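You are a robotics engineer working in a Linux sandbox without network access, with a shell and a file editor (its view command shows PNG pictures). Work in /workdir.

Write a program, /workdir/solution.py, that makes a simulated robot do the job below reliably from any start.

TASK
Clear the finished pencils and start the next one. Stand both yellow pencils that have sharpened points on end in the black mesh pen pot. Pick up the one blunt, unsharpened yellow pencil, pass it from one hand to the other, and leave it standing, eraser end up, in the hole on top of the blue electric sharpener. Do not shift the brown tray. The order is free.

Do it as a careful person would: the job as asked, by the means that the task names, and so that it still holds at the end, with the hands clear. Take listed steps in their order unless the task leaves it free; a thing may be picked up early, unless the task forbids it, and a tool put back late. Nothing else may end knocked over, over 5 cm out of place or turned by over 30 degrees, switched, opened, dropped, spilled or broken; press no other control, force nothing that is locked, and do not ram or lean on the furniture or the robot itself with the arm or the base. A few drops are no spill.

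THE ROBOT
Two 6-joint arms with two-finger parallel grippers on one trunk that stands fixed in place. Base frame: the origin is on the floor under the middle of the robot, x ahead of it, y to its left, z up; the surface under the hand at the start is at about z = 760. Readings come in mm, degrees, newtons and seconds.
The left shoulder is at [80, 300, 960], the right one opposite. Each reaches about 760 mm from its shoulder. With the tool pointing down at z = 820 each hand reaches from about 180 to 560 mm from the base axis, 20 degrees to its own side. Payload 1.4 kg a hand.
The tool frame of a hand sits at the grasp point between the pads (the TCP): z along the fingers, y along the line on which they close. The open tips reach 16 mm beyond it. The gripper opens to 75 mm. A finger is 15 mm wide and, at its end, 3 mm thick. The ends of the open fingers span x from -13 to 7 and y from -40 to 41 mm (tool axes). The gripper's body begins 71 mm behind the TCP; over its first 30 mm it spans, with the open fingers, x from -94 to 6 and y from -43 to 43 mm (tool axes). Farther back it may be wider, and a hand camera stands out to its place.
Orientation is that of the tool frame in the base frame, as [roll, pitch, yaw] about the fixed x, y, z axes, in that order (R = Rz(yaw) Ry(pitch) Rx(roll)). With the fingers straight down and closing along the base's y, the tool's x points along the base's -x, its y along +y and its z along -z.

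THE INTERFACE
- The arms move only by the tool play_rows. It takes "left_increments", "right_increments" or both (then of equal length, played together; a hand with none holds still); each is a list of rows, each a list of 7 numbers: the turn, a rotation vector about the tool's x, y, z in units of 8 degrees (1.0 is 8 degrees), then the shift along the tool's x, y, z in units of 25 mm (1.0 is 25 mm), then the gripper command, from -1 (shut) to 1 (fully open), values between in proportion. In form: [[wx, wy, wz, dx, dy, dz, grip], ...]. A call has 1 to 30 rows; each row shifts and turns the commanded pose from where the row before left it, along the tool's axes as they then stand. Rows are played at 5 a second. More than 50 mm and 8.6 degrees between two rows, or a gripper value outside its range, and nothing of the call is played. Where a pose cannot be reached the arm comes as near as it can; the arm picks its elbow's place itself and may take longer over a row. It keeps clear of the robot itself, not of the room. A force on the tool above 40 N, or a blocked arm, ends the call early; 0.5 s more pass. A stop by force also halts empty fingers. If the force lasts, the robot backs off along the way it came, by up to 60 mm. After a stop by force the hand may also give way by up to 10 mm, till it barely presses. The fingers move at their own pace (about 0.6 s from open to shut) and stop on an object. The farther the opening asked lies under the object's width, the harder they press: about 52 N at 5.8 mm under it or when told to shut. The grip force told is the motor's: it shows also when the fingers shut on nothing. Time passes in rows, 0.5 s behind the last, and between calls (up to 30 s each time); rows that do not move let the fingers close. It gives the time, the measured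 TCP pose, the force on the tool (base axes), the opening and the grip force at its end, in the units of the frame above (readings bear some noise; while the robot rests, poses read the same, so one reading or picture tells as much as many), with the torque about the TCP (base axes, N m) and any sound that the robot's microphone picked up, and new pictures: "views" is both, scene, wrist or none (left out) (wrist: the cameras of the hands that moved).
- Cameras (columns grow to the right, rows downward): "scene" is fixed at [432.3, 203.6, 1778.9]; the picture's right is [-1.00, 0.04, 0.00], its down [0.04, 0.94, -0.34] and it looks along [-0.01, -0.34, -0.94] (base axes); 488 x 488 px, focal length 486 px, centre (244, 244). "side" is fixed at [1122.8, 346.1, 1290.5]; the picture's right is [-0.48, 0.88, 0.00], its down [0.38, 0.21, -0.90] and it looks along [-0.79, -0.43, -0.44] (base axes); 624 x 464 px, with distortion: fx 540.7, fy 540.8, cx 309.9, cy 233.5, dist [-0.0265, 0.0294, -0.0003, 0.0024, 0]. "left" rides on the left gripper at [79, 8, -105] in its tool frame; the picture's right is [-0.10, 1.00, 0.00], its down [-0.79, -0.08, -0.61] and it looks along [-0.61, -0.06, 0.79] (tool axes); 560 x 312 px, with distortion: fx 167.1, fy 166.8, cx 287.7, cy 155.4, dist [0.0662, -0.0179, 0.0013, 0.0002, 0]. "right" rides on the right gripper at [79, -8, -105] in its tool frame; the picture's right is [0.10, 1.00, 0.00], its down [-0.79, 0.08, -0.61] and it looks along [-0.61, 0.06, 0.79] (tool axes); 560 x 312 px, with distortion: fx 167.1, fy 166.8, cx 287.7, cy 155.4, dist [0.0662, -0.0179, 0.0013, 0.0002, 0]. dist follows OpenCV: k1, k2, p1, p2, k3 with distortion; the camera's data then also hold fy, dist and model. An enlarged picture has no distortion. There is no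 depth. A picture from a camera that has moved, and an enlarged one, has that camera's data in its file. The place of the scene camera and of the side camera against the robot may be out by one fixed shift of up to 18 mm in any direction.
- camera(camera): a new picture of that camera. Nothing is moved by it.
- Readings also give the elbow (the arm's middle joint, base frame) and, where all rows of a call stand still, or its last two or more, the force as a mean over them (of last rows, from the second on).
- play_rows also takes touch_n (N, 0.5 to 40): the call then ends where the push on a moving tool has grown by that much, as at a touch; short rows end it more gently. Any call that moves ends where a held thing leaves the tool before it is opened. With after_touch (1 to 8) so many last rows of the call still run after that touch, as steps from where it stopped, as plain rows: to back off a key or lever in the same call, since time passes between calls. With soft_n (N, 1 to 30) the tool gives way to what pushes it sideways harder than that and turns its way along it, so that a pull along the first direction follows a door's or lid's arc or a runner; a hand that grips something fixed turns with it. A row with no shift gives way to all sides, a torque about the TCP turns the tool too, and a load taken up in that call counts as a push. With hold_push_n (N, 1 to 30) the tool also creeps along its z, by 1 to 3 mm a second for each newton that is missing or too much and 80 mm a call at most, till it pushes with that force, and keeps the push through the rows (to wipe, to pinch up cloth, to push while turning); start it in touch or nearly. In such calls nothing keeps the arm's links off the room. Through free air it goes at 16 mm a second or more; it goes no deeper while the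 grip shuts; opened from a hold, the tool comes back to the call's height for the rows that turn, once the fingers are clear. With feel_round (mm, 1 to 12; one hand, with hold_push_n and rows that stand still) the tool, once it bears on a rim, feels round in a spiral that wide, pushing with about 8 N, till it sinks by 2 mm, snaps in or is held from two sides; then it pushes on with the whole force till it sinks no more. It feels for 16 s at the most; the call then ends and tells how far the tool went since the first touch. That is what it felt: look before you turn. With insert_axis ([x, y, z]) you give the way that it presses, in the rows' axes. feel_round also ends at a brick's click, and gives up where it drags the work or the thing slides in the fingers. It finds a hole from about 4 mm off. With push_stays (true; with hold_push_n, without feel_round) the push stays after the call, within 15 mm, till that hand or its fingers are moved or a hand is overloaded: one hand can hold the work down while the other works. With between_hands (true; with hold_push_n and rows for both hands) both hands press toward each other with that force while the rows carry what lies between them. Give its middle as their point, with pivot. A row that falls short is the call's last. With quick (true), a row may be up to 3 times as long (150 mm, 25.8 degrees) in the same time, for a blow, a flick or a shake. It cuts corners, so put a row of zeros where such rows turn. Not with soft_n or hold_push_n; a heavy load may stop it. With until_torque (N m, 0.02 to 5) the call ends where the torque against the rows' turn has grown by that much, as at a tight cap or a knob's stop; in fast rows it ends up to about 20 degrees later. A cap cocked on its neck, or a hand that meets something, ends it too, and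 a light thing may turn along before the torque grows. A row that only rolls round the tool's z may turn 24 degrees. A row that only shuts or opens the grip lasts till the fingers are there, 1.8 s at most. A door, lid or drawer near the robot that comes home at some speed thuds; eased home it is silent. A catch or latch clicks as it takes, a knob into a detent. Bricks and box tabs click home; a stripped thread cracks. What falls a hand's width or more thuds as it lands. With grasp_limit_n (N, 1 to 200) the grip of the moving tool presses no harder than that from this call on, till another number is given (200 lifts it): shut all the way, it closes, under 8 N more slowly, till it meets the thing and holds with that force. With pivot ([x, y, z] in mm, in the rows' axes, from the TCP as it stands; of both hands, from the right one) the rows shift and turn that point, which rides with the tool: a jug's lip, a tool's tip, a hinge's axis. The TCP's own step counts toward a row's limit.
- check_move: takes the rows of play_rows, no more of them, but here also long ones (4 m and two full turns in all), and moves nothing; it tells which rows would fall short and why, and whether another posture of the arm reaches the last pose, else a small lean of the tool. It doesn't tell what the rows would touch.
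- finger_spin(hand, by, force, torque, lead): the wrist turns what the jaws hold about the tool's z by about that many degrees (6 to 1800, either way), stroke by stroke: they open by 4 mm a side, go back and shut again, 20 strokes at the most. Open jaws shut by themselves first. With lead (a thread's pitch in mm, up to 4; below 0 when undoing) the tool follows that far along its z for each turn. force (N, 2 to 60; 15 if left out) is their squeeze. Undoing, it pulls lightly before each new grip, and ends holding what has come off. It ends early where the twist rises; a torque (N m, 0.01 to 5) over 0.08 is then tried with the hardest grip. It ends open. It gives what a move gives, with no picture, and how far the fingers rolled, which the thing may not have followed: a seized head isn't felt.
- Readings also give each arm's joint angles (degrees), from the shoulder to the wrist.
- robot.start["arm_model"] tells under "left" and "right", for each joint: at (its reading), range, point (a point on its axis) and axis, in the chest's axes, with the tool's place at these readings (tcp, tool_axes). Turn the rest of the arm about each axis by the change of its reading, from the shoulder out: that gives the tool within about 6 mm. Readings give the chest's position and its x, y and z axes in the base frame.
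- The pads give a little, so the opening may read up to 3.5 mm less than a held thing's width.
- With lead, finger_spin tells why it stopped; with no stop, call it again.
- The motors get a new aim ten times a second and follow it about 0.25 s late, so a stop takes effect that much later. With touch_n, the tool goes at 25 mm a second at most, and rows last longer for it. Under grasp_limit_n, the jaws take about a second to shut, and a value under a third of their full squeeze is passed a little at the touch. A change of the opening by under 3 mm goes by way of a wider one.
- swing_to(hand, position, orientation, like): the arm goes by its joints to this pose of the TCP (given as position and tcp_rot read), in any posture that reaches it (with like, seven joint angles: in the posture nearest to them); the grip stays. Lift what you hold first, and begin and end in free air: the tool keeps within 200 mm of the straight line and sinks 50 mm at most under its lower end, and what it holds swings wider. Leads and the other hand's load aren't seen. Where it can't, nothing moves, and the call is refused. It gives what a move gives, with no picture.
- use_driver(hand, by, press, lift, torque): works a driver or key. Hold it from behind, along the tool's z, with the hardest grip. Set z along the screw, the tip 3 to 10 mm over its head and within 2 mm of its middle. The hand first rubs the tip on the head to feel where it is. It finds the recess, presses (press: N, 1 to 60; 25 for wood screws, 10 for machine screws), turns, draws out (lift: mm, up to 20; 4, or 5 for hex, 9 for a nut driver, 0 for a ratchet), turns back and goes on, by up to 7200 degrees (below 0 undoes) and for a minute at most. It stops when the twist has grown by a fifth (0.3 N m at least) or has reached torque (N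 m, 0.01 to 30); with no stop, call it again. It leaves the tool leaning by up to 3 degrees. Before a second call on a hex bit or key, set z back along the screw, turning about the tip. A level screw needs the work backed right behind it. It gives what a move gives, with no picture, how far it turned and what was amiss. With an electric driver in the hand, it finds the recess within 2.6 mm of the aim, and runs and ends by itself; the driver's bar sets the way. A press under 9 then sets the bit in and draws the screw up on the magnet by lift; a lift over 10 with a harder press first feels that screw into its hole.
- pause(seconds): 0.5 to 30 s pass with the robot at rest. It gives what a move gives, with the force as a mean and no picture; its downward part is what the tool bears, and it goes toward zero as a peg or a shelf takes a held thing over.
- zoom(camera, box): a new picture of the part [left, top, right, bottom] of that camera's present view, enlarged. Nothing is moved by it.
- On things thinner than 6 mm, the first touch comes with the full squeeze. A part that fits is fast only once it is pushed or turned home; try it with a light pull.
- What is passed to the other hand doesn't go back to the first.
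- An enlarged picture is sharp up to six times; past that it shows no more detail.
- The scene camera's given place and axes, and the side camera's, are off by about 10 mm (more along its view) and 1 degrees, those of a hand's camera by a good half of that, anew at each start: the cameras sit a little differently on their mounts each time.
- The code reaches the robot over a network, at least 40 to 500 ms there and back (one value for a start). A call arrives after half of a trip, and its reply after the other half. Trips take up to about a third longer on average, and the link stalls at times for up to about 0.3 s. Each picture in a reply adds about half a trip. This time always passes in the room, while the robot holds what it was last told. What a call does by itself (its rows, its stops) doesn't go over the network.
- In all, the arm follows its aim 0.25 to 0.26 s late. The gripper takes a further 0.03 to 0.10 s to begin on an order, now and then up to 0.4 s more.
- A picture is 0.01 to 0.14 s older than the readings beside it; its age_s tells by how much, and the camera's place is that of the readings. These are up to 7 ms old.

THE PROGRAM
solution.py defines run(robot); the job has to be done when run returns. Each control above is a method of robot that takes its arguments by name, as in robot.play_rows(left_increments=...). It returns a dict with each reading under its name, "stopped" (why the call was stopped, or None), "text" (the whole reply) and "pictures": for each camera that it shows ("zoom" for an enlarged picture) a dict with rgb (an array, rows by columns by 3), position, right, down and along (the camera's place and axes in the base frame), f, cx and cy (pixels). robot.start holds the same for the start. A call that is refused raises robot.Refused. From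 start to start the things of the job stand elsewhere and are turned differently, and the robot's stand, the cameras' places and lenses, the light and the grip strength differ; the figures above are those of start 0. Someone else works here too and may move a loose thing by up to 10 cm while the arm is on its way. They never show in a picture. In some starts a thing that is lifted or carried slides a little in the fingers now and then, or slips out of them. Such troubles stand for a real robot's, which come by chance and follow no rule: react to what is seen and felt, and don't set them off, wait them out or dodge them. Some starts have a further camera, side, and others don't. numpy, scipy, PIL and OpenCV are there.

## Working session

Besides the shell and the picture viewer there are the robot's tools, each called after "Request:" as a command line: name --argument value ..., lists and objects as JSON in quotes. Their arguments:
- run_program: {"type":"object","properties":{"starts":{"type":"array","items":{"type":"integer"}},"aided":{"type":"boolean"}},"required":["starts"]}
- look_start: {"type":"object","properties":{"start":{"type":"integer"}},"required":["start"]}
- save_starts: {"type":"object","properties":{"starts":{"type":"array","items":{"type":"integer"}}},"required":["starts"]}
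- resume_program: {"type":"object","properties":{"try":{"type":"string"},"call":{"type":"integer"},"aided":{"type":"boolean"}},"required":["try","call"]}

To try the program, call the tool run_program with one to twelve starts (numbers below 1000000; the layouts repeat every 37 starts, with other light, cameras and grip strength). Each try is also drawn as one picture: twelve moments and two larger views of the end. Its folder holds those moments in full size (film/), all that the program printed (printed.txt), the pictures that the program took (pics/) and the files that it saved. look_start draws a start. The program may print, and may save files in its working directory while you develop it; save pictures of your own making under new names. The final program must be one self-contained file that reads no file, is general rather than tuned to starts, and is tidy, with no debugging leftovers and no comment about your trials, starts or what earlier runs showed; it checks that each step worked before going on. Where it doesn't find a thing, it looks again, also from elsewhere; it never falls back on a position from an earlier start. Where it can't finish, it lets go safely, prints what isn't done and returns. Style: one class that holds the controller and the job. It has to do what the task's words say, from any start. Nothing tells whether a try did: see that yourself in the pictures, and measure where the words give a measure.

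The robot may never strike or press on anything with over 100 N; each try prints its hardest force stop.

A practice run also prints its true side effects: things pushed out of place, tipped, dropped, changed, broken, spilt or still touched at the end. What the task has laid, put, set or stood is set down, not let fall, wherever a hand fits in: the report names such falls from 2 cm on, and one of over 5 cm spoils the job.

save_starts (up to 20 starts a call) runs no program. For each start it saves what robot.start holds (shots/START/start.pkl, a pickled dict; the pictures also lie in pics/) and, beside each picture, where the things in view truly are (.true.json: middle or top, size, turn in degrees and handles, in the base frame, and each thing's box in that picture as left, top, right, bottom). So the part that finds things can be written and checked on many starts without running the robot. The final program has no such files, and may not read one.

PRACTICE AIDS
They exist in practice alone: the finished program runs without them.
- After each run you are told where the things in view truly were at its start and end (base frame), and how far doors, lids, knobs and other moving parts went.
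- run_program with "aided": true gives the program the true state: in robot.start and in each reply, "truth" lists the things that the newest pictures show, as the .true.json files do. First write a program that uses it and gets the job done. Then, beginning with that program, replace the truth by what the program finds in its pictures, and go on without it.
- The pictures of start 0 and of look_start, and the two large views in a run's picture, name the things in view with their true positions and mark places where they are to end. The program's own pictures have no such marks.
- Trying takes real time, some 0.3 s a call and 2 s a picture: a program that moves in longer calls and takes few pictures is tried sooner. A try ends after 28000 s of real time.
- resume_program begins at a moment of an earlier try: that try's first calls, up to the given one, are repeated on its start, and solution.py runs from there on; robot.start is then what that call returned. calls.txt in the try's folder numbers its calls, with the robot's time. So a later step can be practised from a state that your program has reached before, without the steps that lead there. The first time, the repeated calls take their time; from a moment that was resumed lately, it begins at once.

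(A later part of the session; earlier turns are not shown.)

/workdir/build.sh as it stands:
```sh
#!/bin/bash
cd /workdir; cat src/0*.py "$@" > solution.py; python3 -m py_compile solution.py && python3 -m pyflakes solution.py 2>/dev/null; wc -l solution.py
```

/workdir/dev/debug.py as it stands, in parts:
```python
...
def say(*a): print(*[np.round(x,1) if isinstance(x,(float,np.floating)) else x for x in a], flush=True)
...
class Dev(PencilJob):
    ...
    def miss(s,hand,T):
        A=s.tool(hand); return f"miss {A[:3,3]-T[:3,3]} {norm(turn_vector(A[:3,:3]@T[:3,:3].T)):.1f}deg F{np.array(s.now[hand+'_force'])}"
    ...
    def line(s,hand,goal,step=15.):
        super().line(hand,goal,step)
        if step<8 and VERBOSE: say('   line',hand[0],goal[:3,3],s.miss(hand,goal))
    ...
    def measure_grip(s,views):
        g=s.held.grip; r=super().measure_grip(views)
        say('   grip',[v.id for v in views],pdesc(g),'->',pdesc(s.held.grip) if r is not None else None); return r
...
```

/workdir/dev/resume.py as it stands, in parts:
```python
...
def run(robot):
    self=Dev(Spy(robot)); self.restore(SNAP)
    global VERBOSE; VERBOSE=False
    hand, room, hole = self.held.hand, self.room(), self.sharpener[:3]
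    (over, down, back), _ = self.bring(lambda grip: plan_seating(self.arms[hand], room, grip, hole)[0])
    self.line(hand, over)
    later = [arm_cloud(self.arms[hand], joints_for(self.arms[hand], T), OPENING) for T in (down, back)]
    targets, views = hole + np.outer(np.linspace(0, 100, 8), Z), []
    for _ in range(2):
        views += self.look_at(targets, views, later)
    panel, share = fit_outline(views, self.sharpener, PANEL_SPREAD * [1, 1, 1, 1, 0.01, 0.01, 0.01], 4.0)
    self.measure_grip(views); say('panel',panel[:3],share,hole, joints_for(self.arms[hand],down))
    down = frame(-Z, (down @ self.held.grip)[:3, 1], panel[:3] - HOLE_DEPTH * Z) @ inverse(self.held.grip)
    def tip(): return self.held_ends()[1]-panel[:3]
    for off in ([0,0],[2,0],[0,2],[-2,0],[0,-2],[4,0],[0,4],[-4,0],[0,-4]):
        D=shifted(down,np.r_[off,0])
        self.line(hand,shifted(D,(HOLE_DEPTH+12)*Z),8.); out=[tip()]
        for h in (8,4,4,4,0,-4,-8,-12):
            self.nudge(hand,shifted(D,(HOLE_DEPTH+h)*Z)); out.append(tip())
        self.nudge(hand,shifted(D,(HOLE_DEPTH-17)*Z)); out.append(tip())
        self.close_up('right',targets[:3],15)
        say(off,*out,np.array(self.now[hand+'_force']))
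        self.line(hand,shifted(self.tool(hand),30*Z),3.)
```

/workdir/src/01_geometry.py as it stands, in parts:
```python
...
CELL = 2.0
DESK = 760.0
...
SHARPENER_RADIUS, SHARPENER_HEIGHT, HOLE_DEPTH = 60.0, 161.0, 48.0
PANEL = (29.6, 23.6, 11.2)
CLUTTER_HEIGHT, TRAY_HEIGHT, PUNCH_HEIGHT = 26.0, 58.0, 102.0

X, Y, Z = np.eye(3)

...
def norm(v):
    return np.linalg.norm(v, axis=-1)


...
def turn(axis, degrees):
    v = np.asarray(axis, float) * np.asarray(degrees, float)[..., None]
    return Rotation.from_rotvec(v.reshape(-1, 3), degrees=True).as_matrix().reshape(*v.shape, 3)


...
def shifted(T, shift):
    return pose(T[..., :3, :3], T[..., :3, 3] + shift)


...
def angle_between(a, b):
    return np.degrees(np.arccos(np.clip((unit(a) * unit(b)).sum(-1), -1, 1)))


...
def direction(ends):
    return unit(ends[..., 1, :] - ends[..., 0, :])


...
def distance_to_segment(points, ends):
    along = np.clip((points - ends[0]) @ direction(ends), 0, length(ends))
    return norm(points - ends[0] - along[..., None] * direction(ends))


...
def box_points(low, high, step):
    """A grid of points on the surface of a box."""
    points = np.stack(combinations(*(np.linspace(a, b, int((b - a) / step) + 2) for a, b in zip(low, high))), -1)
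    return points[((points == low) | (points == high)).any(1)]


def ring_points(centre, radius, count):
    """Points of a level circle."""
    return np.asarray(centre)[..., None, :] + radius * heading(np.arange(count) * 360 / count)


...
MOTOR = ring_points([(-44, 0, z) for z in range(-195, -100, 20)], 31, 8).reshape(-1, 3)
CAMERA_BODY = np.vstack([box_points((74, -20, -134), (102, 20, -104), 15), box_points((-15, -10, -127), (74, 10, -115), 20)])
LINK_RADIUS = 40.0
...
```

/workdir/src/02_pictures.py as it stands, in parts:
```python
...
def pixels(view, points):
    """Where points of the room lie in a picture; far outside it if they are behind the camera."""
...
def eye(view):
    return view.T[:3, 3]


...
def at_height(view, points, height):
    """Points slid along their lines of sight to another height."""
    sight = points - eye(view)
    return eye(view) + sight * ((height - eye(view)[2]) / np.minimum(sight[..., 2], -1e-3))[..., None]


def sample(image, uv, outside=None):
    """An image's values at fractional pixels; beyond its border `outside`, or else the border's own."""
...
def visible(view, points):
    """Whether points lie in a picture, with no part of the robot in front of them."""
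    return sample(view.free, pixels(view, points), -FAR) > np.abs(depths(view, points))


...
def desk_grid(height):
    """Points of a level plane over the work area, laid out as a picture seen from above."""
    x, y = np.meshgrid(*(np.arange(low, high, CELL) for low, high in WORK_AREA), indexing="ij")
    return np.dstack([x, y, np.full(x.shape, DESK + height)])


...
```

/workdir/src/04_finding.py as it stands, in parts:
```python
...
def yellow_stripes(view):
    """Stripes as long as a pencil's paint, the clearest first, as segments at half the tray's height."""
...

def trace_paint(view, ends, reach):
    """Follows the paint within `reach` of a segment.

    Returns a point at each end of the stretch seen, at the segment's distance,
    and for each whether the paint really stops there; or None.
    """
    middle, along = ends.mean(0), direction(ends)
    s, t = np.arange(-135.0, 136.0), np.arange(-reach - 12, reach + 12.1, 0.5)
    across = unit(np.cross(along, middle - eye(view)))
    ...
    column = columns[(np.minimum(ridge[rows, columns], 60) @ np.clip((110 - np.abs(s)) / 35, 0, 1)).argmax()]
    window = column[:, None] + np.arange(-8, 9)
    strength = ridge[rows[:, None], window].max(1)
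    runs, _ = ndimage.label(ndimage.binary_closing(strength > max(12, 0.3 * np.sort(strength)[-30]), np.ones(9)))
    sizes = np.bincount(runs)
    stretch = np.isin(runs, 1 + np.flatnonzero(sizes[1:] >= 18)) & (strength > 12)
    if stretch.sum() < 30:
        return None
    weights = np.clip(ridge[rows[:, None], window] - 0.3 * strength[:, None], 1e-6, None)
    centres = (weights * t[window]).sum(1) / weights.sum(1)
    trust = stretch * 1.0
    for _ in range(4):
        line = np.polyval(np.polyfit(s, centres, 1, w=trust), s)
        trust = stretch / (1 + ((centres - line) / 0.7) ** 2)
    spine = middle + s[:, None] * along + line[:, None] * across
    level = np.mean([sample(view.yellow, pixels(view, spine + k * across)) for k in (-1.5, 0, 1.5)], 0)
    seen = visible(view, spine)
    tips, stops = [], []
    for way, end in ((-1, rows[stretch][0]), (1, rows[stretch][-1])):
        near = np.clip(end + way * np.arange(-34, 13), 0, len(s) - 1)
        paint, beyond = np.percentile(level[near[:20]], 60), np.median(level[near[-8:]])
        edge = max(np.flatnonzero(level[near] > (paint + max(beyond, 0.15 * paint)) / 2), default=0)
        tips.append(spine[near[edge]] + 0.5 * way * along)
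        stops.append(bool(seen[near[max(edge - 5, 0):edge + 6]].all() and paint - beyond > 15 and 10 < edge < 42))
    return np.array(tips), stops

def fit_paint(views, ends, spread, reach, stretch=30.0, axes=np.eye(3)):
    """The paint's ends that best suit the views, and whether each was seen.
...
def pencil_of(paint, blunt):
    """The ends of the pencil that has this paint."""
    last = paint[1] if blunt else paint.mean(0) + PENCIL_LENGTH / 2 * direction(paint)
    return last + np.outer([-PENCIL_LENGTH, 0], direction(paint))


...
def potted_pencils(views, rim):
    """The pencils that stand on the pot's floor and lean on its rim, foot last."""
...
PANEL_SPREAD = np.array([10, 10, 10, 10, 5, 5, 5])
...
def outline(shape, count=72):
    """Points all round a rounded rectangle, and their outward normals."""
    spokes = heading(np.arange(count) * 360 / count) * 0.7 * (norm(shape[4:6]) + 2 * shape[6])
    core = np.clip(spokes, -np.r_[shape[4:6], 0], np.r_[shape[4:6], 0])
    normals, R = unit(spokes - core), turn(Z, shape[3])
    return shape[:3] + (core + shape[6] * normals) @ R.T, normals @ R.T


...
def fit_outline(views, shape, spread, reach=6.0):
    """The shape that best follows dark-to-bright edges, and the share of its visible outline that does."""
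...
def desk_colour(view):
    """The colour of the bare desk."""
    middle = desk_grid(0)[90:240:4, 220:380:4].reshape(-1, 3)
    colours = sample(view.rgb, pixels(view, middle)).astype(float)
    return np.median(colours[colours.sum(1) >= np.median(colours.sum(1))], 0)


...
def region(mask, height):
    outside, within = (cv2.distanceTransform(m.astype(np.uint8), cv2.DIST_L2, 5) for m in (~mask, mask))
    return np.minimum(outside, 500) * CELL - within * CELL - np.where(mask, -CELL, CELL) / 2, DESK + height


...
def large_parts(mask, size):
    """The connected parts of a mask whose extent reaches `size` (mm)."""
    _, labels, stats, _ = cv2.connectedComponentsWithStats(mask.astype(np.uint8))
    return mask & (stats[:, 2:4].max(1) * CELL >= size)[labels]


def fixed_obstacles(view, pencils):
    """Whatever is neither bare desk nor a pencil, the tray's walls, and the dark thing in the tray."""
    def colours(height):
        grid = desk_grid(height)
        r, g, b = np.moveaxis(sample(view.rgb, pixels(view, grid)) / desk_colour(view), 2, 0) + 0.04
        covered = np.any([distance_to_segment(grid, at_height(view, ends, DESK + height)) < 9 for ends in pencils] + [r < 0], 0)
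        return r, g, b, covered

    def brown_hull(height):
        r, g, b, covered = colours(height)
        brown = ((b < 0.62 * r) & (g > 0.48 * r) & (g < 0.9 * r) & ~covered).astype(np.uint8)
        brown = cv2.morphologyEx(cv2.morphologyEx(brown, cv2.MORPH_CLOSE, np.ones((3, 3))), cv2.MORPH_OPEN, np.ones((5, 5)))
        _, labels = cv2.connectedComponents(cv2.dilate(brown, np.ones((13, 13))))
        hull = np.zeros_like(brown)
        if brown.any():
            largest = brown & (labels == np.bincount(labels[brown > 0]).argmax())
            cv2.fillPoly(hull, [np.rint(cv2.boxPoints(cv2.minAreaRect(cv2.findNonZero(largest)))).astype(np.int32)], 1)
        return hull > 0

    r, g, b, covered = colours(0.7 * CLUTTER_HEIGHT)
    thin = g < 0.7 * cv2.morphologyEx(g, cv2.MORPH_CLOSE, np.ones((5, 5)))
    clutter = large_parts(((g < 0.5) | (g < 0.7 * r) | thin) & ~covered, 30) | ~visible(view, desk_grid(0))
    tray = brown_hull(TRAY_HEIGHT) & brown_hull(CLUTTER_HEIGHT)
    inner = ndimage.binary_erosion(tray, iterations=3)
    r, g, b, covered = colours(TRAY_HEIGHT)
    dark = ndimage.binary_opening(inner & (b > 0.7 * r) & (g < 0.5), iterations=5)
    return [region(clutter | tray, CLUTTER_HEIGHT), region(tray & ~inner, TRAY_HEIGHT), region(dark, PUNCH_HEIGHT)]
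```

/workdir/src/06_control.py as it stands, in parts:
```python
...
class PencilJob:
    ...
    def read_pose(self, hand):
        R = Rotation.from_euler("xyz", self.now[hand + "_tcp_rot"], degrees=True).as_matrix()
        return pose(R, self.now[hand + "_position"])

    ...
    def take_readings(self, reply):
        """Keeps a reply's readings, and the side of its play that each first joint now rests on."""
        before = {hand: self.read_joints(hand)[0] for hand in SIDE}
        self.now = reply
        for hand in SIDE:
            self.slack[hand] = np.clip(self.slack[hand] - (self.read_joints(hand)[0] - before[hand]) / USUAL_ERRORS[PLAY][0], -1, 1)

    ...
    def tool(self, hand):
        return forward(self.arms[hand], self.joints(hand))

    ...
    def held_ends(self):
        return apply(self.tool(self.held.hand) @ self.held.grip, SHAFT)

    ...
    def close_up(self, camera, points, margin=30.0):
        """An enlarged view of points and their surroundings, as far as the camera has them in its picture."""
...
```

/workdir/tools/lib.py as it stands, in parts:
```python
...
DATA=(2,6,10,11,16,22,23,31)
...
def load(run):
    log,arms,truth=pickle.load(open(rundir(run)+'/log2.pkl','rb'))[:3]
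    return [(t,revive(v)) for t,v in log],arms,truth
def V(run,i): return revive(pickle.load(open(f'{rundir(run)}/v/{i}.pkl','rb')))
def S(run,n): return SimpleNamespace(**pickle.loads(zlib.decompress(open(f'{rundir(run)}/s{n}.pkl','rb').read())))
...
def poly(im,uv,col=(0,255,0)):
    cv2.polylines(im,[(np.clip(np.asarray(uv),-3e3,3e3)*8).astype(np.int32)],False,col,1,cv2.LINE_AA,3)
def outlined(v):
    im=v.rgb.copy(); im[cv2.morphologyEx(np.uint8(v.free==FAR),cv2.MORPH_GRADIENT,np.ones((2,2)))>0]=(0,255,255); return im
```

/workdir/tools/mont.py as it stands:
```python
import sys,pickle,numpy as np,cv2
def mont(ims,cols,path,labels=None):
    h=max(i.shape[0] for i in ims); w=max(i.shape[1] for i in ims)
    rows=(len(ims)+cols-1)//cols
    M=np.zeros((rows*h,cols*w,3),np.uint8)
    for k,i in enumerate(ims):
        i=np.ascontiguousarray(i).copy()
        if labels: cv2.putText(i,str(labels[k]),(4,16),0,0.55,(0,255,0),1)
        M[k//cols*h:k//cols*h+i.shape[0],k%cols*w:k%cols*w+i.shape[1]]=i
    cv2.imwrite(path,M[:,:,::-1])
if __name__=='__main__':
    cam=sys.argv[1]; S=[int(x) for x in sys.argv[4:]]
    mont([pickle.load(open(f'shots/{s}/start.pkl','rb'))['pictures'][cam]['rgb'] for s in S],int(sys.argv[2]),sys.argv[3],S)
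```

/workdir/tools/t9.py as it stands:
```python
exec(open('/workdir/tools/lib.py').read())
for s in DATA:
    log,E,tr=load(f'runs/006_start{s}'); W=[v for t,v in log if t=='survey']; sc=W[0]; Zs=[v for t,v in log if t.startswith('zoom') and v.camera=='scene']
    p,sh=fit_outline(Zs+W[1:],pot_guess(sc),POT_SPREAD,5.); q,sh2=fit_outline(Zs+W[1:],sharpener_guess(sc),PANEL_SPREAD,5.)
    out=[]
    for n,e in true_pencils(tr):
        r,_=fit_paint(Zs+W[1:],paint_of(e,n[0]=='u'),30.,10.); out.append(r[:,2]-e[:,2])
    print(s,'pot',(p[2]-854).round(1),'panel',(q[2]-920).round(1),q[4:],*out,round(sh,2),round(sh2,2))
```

View /workdir/view/a.png

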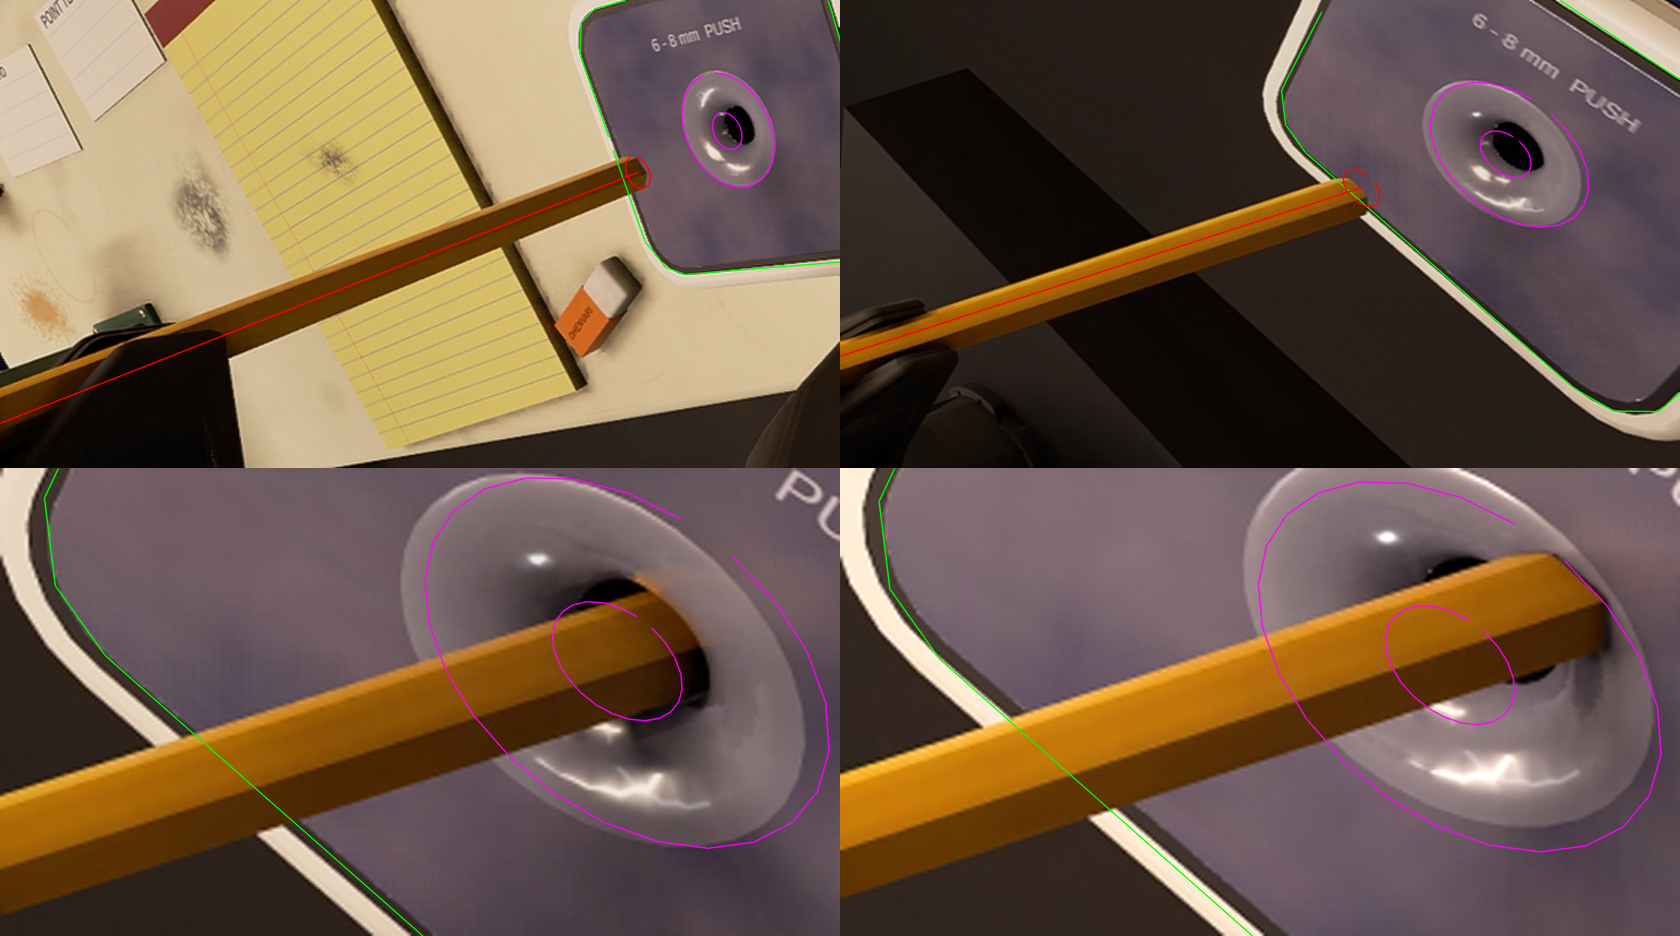

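```bash
cd /workdir; python3 - <<'EOF'
s=open('dev/resume.py').read()
a=s.index("    for off in")
s=s[:a]+'''    for off,push,wide in (([0,2],6,5),([3,2],6,5),([0,5],6,5),([-3,2],6,5),([0,-1],6,5),([2,-1],10,7),([-3,5],3,7)):
        D=shifted(down,np.r_[off,0])
        self.line(hand,shifted(D,(HOLE_DEPTH+12)*Z),8.); out=[tip()]
        self.line(hand,shifted(D,(HOLE_DEPTH-2)*Z),1.5); out.append(tip()); t0=self.now['t']
        r=self.robot.play_rows(left_increments=[[0,0,0,0,0,0,-1]]*10,hold_push_n=push,feel_round=wide,insert_axis=self.held.grip[:3,0].tolist())
        self.take_readings(r); out.append(tip())
        say(off,*out,np.array(self.now[hand+'_force']),r['stopped'],self.now['t']-t0,angle_between(direction(self.held_ends()),-Z),[l for l in r['text'].split('\\n') if not l.startswith(('left','right','chest','t:'))])
        self.aim[hand]=self.read_pose(hand)
        up=shifted(self.tool(hand),(20-tip()[2])*Z); self.line(hand,up,3.); say('   up',self.miss(hand,up))
        p=self.read_pose(hand)
        r=self.robot.swing_to(hand=hand,position=self.now[hand+'_position'],orientation=self.now[hand+'_tcp_rot']); self.take_readings(r); self.aim[hand]=p
        say('   swing',self.read_pose(hand)[:3,3]-p[:3,3],self.now[hand+'_grip_width'])
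        self.measure_grip([self.close_up(c,targets) for c in ('right','scene')])
'''
open('dev/resume.py','w').write(s)
EOF
./build.sh dev/debug.py dev/resume.py
```

```text
1695 solution.py
```

Request:
resume_program --try "007_start0" --call 189

```text
start 0: the program ran to its end; ended at 633 s after 64 calls; force stops 0; side effects: tray pencil is still touched; picture: runs/011_start0/film.png
truly, at the start (base frame, mm): sharpened pencil middle [364.0, -19.0, 764.0], turned 146.0 degrees; pen pot top [728.0, -79.0, 764.0], turned 29.0 degrees; sharpened pencil middle [534.0, -202.0, 820.0], turned -173.0 degrees; unsharpened pencil middle [544.0, -295.0, 821.0], turned 2.0 degrees; electric sharpener hole top [423.0, 141.0, 872.0], turned -96.0 degrees; steel ruler middle [403.0, -321.0, 780.0], turned -90.0 degrees; shavings bin middle [410.0, 153.0, 859.0], turned -96.0 degrees; hole punch lever middle [525.0, -388.0, 846.0], turned to -0.0 degrees (shut 0.0, open 16.0); sharpener rotor middle [423.0, 141.0, 874.0], turned to -0.0 degrees (shut 0.0, open 360.0); pencil tray middle [535.0, -312.0, 802.0], turned -90.0 degrees; sharpener lead middle [498.0, 222.0, 771.0]; electric pencil sharpener middle [423.0, 141.0, 840.0], turned -96.0 degrees; hole punch middle [535.0, -388.0, 807.0], turned -90.0 degrees; eraser middle [360.0, 440.0, 766.0], turned -65.0 degrees; small barrel plug middle [414.0, 87.0, 781.0], turned -6.0 degrees; square work board middle [611.0, -351.0, 782.0], turned -89.0 degrees
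truly, at the end (base frame, mm): sharpened pencil middle [745.0, -89.0, 841.0], turned 154.0 degrees; pen pot top [728.0, -79.0, 764.0], turned 29.0 degrees; sharpened pencil middle [748.0, -67.0, 844.0], turned 175.0 degrees; unsharpened pencil middle [410.0, 145.0, 1023.0], turned -8.0 degrees; electric sharpener hole top [388.0, 154.0, 872.0], turned -119.0 degrees; shavings bin middle [367.0, 179.0, 859.0], turned -120.0 degrees; electric pencil sharpener middle [388.0, 154.0, 840.0], turned -119.0 degrees; small barrel plug middle [359.0, 107.0, 781.0], turned -29.0 degrees; sharpener lead middle [481.0, 237.0, 769.0]; extension cord middle [484.0, 131.0, 710.0]; eraser middle [360.0, 440.0, 766.0], turned -65.0 degrees; marker pen middle [600.0, 400.0, 769.0], turned -10.0 degrees; pen pot middle [728.0, -79.0, 809.0], turned 29.0 degrees
truly, parts that move: hole punch lever turns from 0 (shut) to 16 (open) degrees: -0 at the start, -0 to -0 on the way, -0 at the end; sharpener rotor turns from 0 (shut) to 360 (open) degrees: -0 at the start, -0 to -0 on the way, -0 at the end
   grip [82, 83] at95.0 ang16.0 y[0. 0.] dep1.4 -> at96.2 ang14.4 y[-0.1 -0.2] dep3.4
   grip [84, 85] at96.2 ang14.4 y[-0.1 -0.2] dep3.4 -> at96.7 ang15.2 y[1.3 0.5] dep3.4
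panel [433.3 139.6 921.7] 0.6 [432.7 140.9 921. ] [-27.7  -9.9 137.6 -21.5 -12.1  -4.1]
[0, 2] [-1.9  2.6  7.3] [-0.7  2.7 -5.3] [  9.6  -2.2 -51.5] [ 1.6 -1.1  4.6] None 20.5 6.6 ['the left tool went since the first touch: [-1.3, -0.1, -1.4]']
   up miss [-17.9   3.6 -64.1] 13.1deg F[ 0.1 -0.3 -6.9]
   swing [-0.5 -0.6 -0.9] 7.2
   grip [86, 87] at96.7 ang15.2 y[1.3 0.5] dep3.4 -> at52.1 ang14.6 y[1.6 1.7] dep0.2
[3, 2] [-3.7  4.3 53.9] [-0.5  4.6 40. ] [  0.4  -0.2 -30.8] [0.5 0.4 2.3] None 12.7 0.7 []
   up miss [-2.5  0.4 -7.9] 1.1deg F[ 1.4 -1.  -2.6]
   swing [ 0.2 -0.5  0.8] 7.2
   grip [88, 89] at52.1 ang14.6 y[1.6 1.7] dep0.2 -> at87.8 ang14.7 y[1.2 2.3] dep1.6
[0, 5] [-2.4  6.2 20.5] [-1.8  7.4  6.2] [ -0.    5.  -67.6] [ 0.8 -0.2  2.6] None 12.7 0.8 []
   up miss [ -1.5   0.4 -11.3] 2.0deg F[ 1.   0.4 -3.1]
   swing [ 0.  -0.1 -0.3] 7.2
   grip [90, 91] at87.8 ang14.7 y[1.2 2.3] dep1.6 -> at84.6 ang13.5 y[1.5 2.8] dep4.1
[-3, 2] [-4.5  4.9 23.8] [-4.6  4.7  9.3] [ -4.5   1.8 -63.6] [1.8 0.6 2.1] None 11.9 0.5 ['the left tool went since the first touch: [-7.1, 2.0, -49.2]']
   up miss [ -1.7   1.  -10.1] 1.7deg F[-0.7  0.7 -2.4]
   swing [ 0.1  0.1 -0.2] 7.2
   grip [92, 93] at84.6 ang13.5 y[1.5 2.8] dep4.1 -> at88.4 ang12.1 y[1.6 3.6] dep3.5
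[0, -1] [-4.2  3.1 18.1] [-5.8  2.2  4.2] [ -7.2  -2.2 -67.8] [ 1.4 -0.7  1.5] None 12.7 2.1 []
   up miss [ -4.2   1.7 -10. ] 1.5deg F[ 0.5 -0.6 -2.5]
   swing [ 0.   0.3 -0.4] 7.2
   grip [94, 95] at88.4 ang12.1 y[1.6 3.6] dep3.5 -> at92.1 ang11.3 y[1.9 4.9] dep0.8
[2, -1] [-6.2  5.4 14.5] [-6.7  5.5 -0.4] [ -8.8   2.1 -71.4] [ 1.5 -0.2  2.6] None 12.7 2.8 []
   up miss [-3.1  0.4 -9.6] 1.7deg F[ 0.9  0.4 -2.5]
   swing [ 0.2  0.4 -0.3] 7.2
   grip [96, 97] at92.1 ang11.3 y[1.9 4.9] dep0.8 -> at96.3 ang9.8 y[2.1 5.9] dep0.6
[-3, 5] [-13.4  13.3  13.2] [-12.9  13.6  -1.8] [-16.6  10.6 -71.1] [1.4 0.3 2.9] None 15.9 3.2 ['the left tool went since the first touch: [-8.8, 3.0, -45.5]']
   up miss [ -2.    0.9 -13. ] 2.7deg F[-0.1  0.5 -2. ]
   swing [-0.1  0.1 -0.4] 7.2
   grip [98, 99] at96.3 ang9.8 y[2.1 5.9] dep0.6 -> at99.0 ang8.2 y[1.6 7.1] dep-0.1
```

```bash
cd /workdir
python3 - <<'EOF'
p='/workdir/src/04_finding.py'; s=open(p).read()
old=s[s.index("    weights = np.clip(ridge[rows[:, None], window]"):s.index("    trust = stretch * 1.0")]
s=s.replace(old,'''    across_paint = np.arange(-9, 9.01, 0.2)
    colour = sample(view.rgb, pixels(view, grid[rows, column][:, None] + across_paint[:, None] * across)).astype(np.float32)
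    blur = max(1.5, 3 * norm(middle - eye(view)) / view.K[0, 0])
    rise = ndimage.gaussian_filter(colour @ [1, 1, -2] / (colour.sum(2) + 30), (1.5, blur), order=(0, 1))
    edges = np.max([rise[:, 20 - k:-20 - k] - rise[:, 20 + k:len(across_paint) - 20 + k] for k in range(16, 21)], 0)
    centres = t[column] + across_paint[20 + edges.argmax(1)]
''')
a=s.index("def fixed_obstacles")
s=s[:a]+'''def rectangle(size, angle, shape):
    """A mask of this shape with a turned rectangle (mm) at its middle."""
    offsets = CELL * (np.moveaxis(np.indices(shape), 0, 2) - np.array(shape) // 2)
    return (np.abs(offsets @ turn(Z, angle)[:2, :2]) < np.asarray(size) / 2).all(2)


def fixed_obstacles(view, pencils):
    """Whatever is neither bare desk nor a pencil, the tray's walls, and the dark thing in the tray."""
    def colours(height):
        grid = desk_grid(height)
        r, g, b = np.moveaxis(sample(view.rgb, pixels(view, grid)) / desk_colour(view), 2, 0) + 0.04
        covered = np.any([distance_to_segment(grid, at_height(view, ends, DESK + height)) < 9 for ends in pencils] + [r < 0], 0)
        return r, g, b, covered, (b < 0.62 * r) & (g > 0.48 * r) & (g < 0.9 * r) & ~covered

    r, g, b, covered, brown_below = colours(0.8 * CLUTTER_HEIGHT)
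    thin = g < 0.7 * cv2.morphologyEx(g, cv2.MORPH_CLOSE, np.ones((5, 5)))
    clutter = large_parts(((g < 0.5) | (g < 0.7 * r) | thin) & ~covered, 30) | ~visible(view, desk_grid(0))
    r, g, b, covered, brown = colours(TRAY_HEIGHT)
    best = -np.inf, None, None
    for angle in np.arange(0, 180, 1.5):
        inside, around = (rectangle(TRAY_SIZE + more, angle, (181, 181)) for more in (0, 24))
        match = cv2.filter2D(np.float32(brown & brown_below), -1, np.float32(2 * inside - around))
        if match.max() > best[0]:
            best = match.max(), angle, np.unravel_index(match.argmax(), match.shape) - np.array(match.shape) // 2
    tray, inner = (ndimage.shift(rectangle(TRAY_SIZE + more, best[1], brown.shape), best[2], order=0) for more in (2, -12))
    dark = ndimage.binary_opening(inner & (r < 0.55 * np.median(np.r_[r[brown & inner], 0])), iterations=5)
    return [region(clutter | tray, CLUTTER_HEIGHT), region(tray & ~inner, TRAY_HEIGHT), region(dark, PUNCH_HEIGHT)]

'''
open(p,'w').write(s)
p='/workdir/src/01_geometry.py'; s=open(p).read()
s=s.replace("CLUTTER_HEIGHT, TRAY_HEIGHT, PUNCH_HEIGHT = 26.0, 58.0, 102.0\n","CLUTTER_HEIGHT, TRAY_HEIGHT, PUNCH_HEIGHT = 26.0, 58.0, 102.0\nTRAY_SIZE = np.array([279.0, 150.0])\n")
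s=s.replace("box_points((74, -20, -134), (102, 20, -104), 15)","box_points((68, -24, -138), (108, 24, -98), 15)")
open(p,'w').write(s)
EOF
cat > tools/t7.py <<'EOF'
exec(open('/workdir/tools/lib.py').read())
ims=[]
scenes=[load(f'runs/006_start{s}')[0][0][1] for s in DATA]+[V('007',37),V('007',68)]
for sc in scenes:
    t0=time.time(); ob=fixed_obstacles(sc,[pencil_of(e,False) for e in yellow_stripes(sc)]); print(round(time.time()-t0,1),end=' ')
    im=sample(sc.rgb,pixels(sc,desk_grid(TRAY_HEIGHT))).copy()
    for (d,top),c in zip(ob[1:],((0,255,0),(255,0,255))): im[(d<0)&(d>-2.1)]=c
    im[(ob[1][0]<-1)&~ndimage.binary_dilation(~ndimage.binary_fill_holes(ob[1][0]<0))]=sample(sc.rgb,pixels(sc,desk_grid(TRAY_HEIGHT)))[(ob[1][0]<-1)&~ndimage.binary_dilation(~ndimage.binary_fill_holes(ob[1][0]<0))]
    c=np.argwhere(ob[1][0]<0).mean(0).astype(int)
    ims.append(cv2.resize(im[c[0]-70:c[0]+60,max(c[1]-90,0):c[1]+90],None,fx=1.7,fy=1.7,interpolation=cv2.INTER_NEAREST))
mont(ims,5,'view/a.png')
EOF
export OMP_NUM_THREADS=1; python3 tools/t7.py; python3 tools/t9.py
```

```text
3.4 3.0 3.1 3.1 3.1 3.4 3.4 2.9 2.9 2.9 2 pot -0.4 panel -0.1 [29.6 23.5 11.2] [-1.7 -1.5] [-6.4 -5.8] [ 3.  -4.8] 0.59 0.93
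6 pot 2.0 panel 1.6 [29.5 23.5 11.2] [ 0.9 -0.2] [-5.  -3.8] [-0.8 -2.5] 0.7 0.96
10 pot 3.9 panel 3.2 [29.4 23.3 11.5] [2.1 1. ] [-1.7 -3. ] [-0.8 -1.6] 0.59 0.98
11 pot 4.2 panel 4.8 [29.7 23.8 11. ] [1.7 1.6] [-2.9 -3.7] [ 7.6 -1.6] 0.64 0.92
16 pot 5.5 panel 5.6 [29.7 23.6 11.1] [2.8 3. ] [-0.4 -2.2] [-1.1  1.8] 0.66 0.93
22 pot 2.8 panel 2.4 [29.5 23.7 11.2] [1.  1.2] [-2.4 -3. ] [-2.  -1.1] 0.73 0.94
23 pot 3.4 panel 3.7 [29.6 23.4 11.3] [2.4 1.9] [-1.4 -2.7] [-0.3 -3. ] 0.63 0.93
31 pot 5.0 panel 3.9 [29.6 23.6 11.2] [2.8 1.8] [ 0.5 -2. ] [2.4 1.2] 0.68 0.92
```

View /workdir/view/a.png

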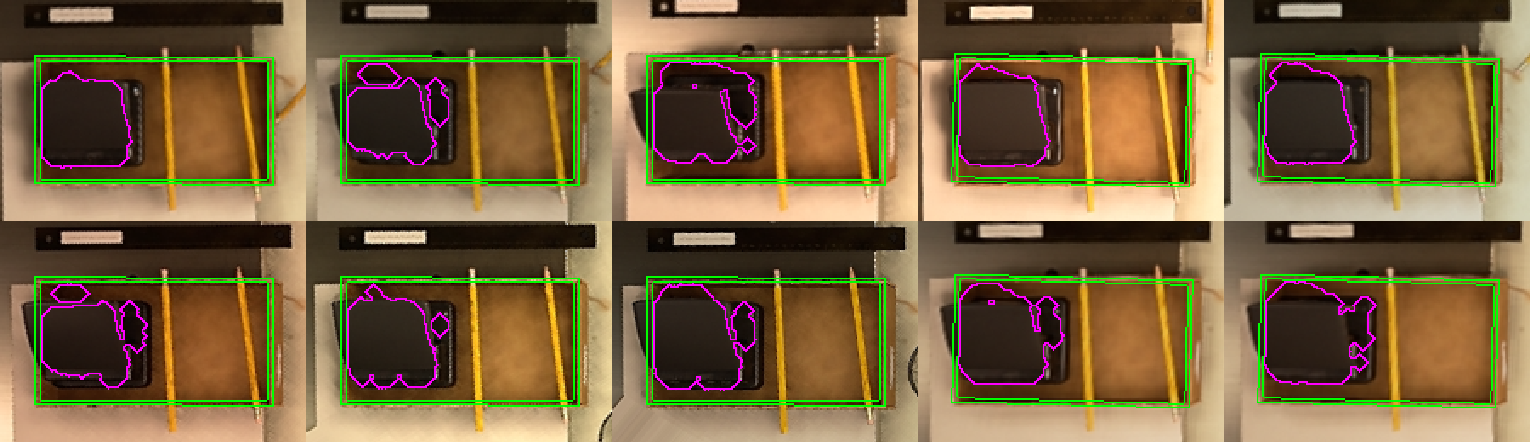

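```bash
cd /workdir; python3 - <<'EOF'
p='/workdir/src/04_finding.py'; s=open(p).read()
old=s[s.index("    across_paint = np.arange(-9"):s.index("    spine = middle + s[:, None] * along")]
s=s.replace(old,'''    weights = np.clip(ridge[rows[:, None], window] - 0.3 * strength[:, None], 1e-6, None)
    centres, usable = (weights * t[window]).sum(1) / weights.sum(1), stretch
    offsets, crisp = between_edges(view, grid[rows, column], across)
    if (crisp & stretch).sum() > max(30, 0.5 * stretch.sum()):
        centres, usable = t[column] + offsets, crisp & stretch
    trust = usable * 1.0
    for _ in range(4):
        line = np.polyval(np.polyfit(s, centres, 1, w=trust), s)
        trust = usable / (1 + ((centres - line) / 0.7) ** 2)
''')
s=s.replace('''def trace_paint(''','''def between_edges(view, points, across):
    """How far the middle between the paint's two edges lies from each point, and whether both edges are crisp.

    Unlike the paint's brightest line, this middle doesn't depend on which facets are lit.
    """
    t = np.arange(-45, 46) / 5
    colour = sample(view.rgb, pixels(view, points[:, None] + t[:, None] * across)).astype(float)
    rise = ndimage.gaussian_filter(colour @ [1, 1, -2] / (colour.sum(2) + 30), (1.5, 2.0), order=(0, 1))
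    middles, halves = np.arange(20, len(t) - 20)[:, None], np.arange(16, 21)
    edges = np.sqrt(np.clip(rise[:, middles - halves], 0, None) * np.clip(-rise[:, middles + halves], 0, None)).max(2)
    return t[20 + edges.argmax(1)], edges.max(1) > 0.045


def trace_paint(''')
s=s.replace('''    dark = ndimage.binary_opening(inner & (r < 0.55 * np.median(np.r_[r[brown & inner], 0])), iterations=5)
''','''    dark = ndimage.binary_closing(inner & ~brown & ~covered & (g < 0.5), np.ones((3, 3)))
    dark = ndimage.binary_opening(dark, np.ones((15, 15)))
''')
open(p,'w').write(s)
EOF
export OMP_NUM_THREADS=1; python3 tools/t7.py; python3 tools/t9.py | cut -c1-90
cat > tools/a1.py <<'EOF'
exec(open('/workdir/tools/lib.py').read())
s=S('007',189)
f=between_edges
def spy(v,p,a):
    r=f(v,p,a); print(r[1].sum(),end=' '); return r
between_edges=spy
for run in ('010','011'):
  views=[V(run,84),V(run,85)]
  panel,share=fit_outline(views,s.sharpener,PANEL_SPREAD*[1,1,1,1,.01,.01,.01],4.); print(panel,share)
  e,seen=fit_paint(views,panel[:3]+np.outer([200,30],Z),np.array([15,15,15]),8.,1.); print(e-panel[:3],seen)
ims=[]
for v in views:
    k=1.2; im=cv2.resize(v.rgb,None,fx=k,fy=k,interpolation=cv2.INTER_CUBIC); P=lambda p:(pixels(v,p)+.5)*k-.5
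    poly(im,P(outline(panel)[0])); poly(im,P(ring_points(panel[:3],14,24)),(255,0,255))
    poly(im,P(e),(255,0,0)); poly(im,P(ring_points(e[1],3.7,12)),(255,0,0))
    ims.append(im)
s=S('007',110); views=[V('007',i) for i in (50,51,52)]; found=potted_pencils(views,s.pot[:3])
for v in views:
    im=outlined(v)
    for e in found: poly(im,pixels(v,e),(255,0,0))
    ims.append(cv2.resize(im,None,fx=.75,fy=.75))
mont(ims,3,'view/b.png')
EOF
python3 tools/a1.py
```

```text
3.3 3.8 3.6 3.0 3.0 3.0 3.0 3.1 3.0 3.0 2 pot -0.4 panel -0.1 [29.6 23.5 11.2] [-1.1 -0.8] [-1.7 -0.8] [ 1.6 -3.4] 0.59 0.93
6 pot 2.0 panel 1.6 [29.5 23.5 11.2] [1.1 0.5] [-0.2  1.6] [ 3.5 -1.8] 0.7 0.96
10 pot 3.9 panel 3.2 [29.4 23.3 11.5] [2.3 1.4] [1.9 2.3] [4.3 0.8] 0.59 0.98
11 pot 4.2 panel 4.8 [29.7 23.8 11. ] [1.8 2.1] [2.9 3.6] [5.4 0.5] 0.64 0.92
16 pot 5.5 panel 5.6 [29.7 23.6 11.1] [3.1 3.4] [4.1 4.6] [7.2 3. ] 0.66 0.93
22 pot 2.8 panel 2.4 [29.5 23.7 11.2] [1.1 2.2] [1.5 2.2] [ 4.3 -0.7] 0.73 0.94
23 pot 3.4 panel 3.7 [29.6 23.4 11.3] [2.6 2.5] [2.6 3.4] [4.9 0.8] 0.63 0.93
31 pot 5.0 panel 3.9 [29.6 23.6 11.2] [3.  2.6] [4.4 4.1] [6.3 2.6] 0.68 0.92
[432.7 140.4 921.3  82.6  29.3  23.4  11.3] 0.8
89 115 91 113 [[ -3.5   2.7 195.9]
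 [ -1.9   2.7  25.9]] [False  True]
[433.3 139.6 921.7  80.3  29.3  23.3  11.3] 0.5555555555555556
85 113 86 112 [[ -3.7   3.1 196. ]
 [ -1.1   1.9  26. ]] [False  True]
```

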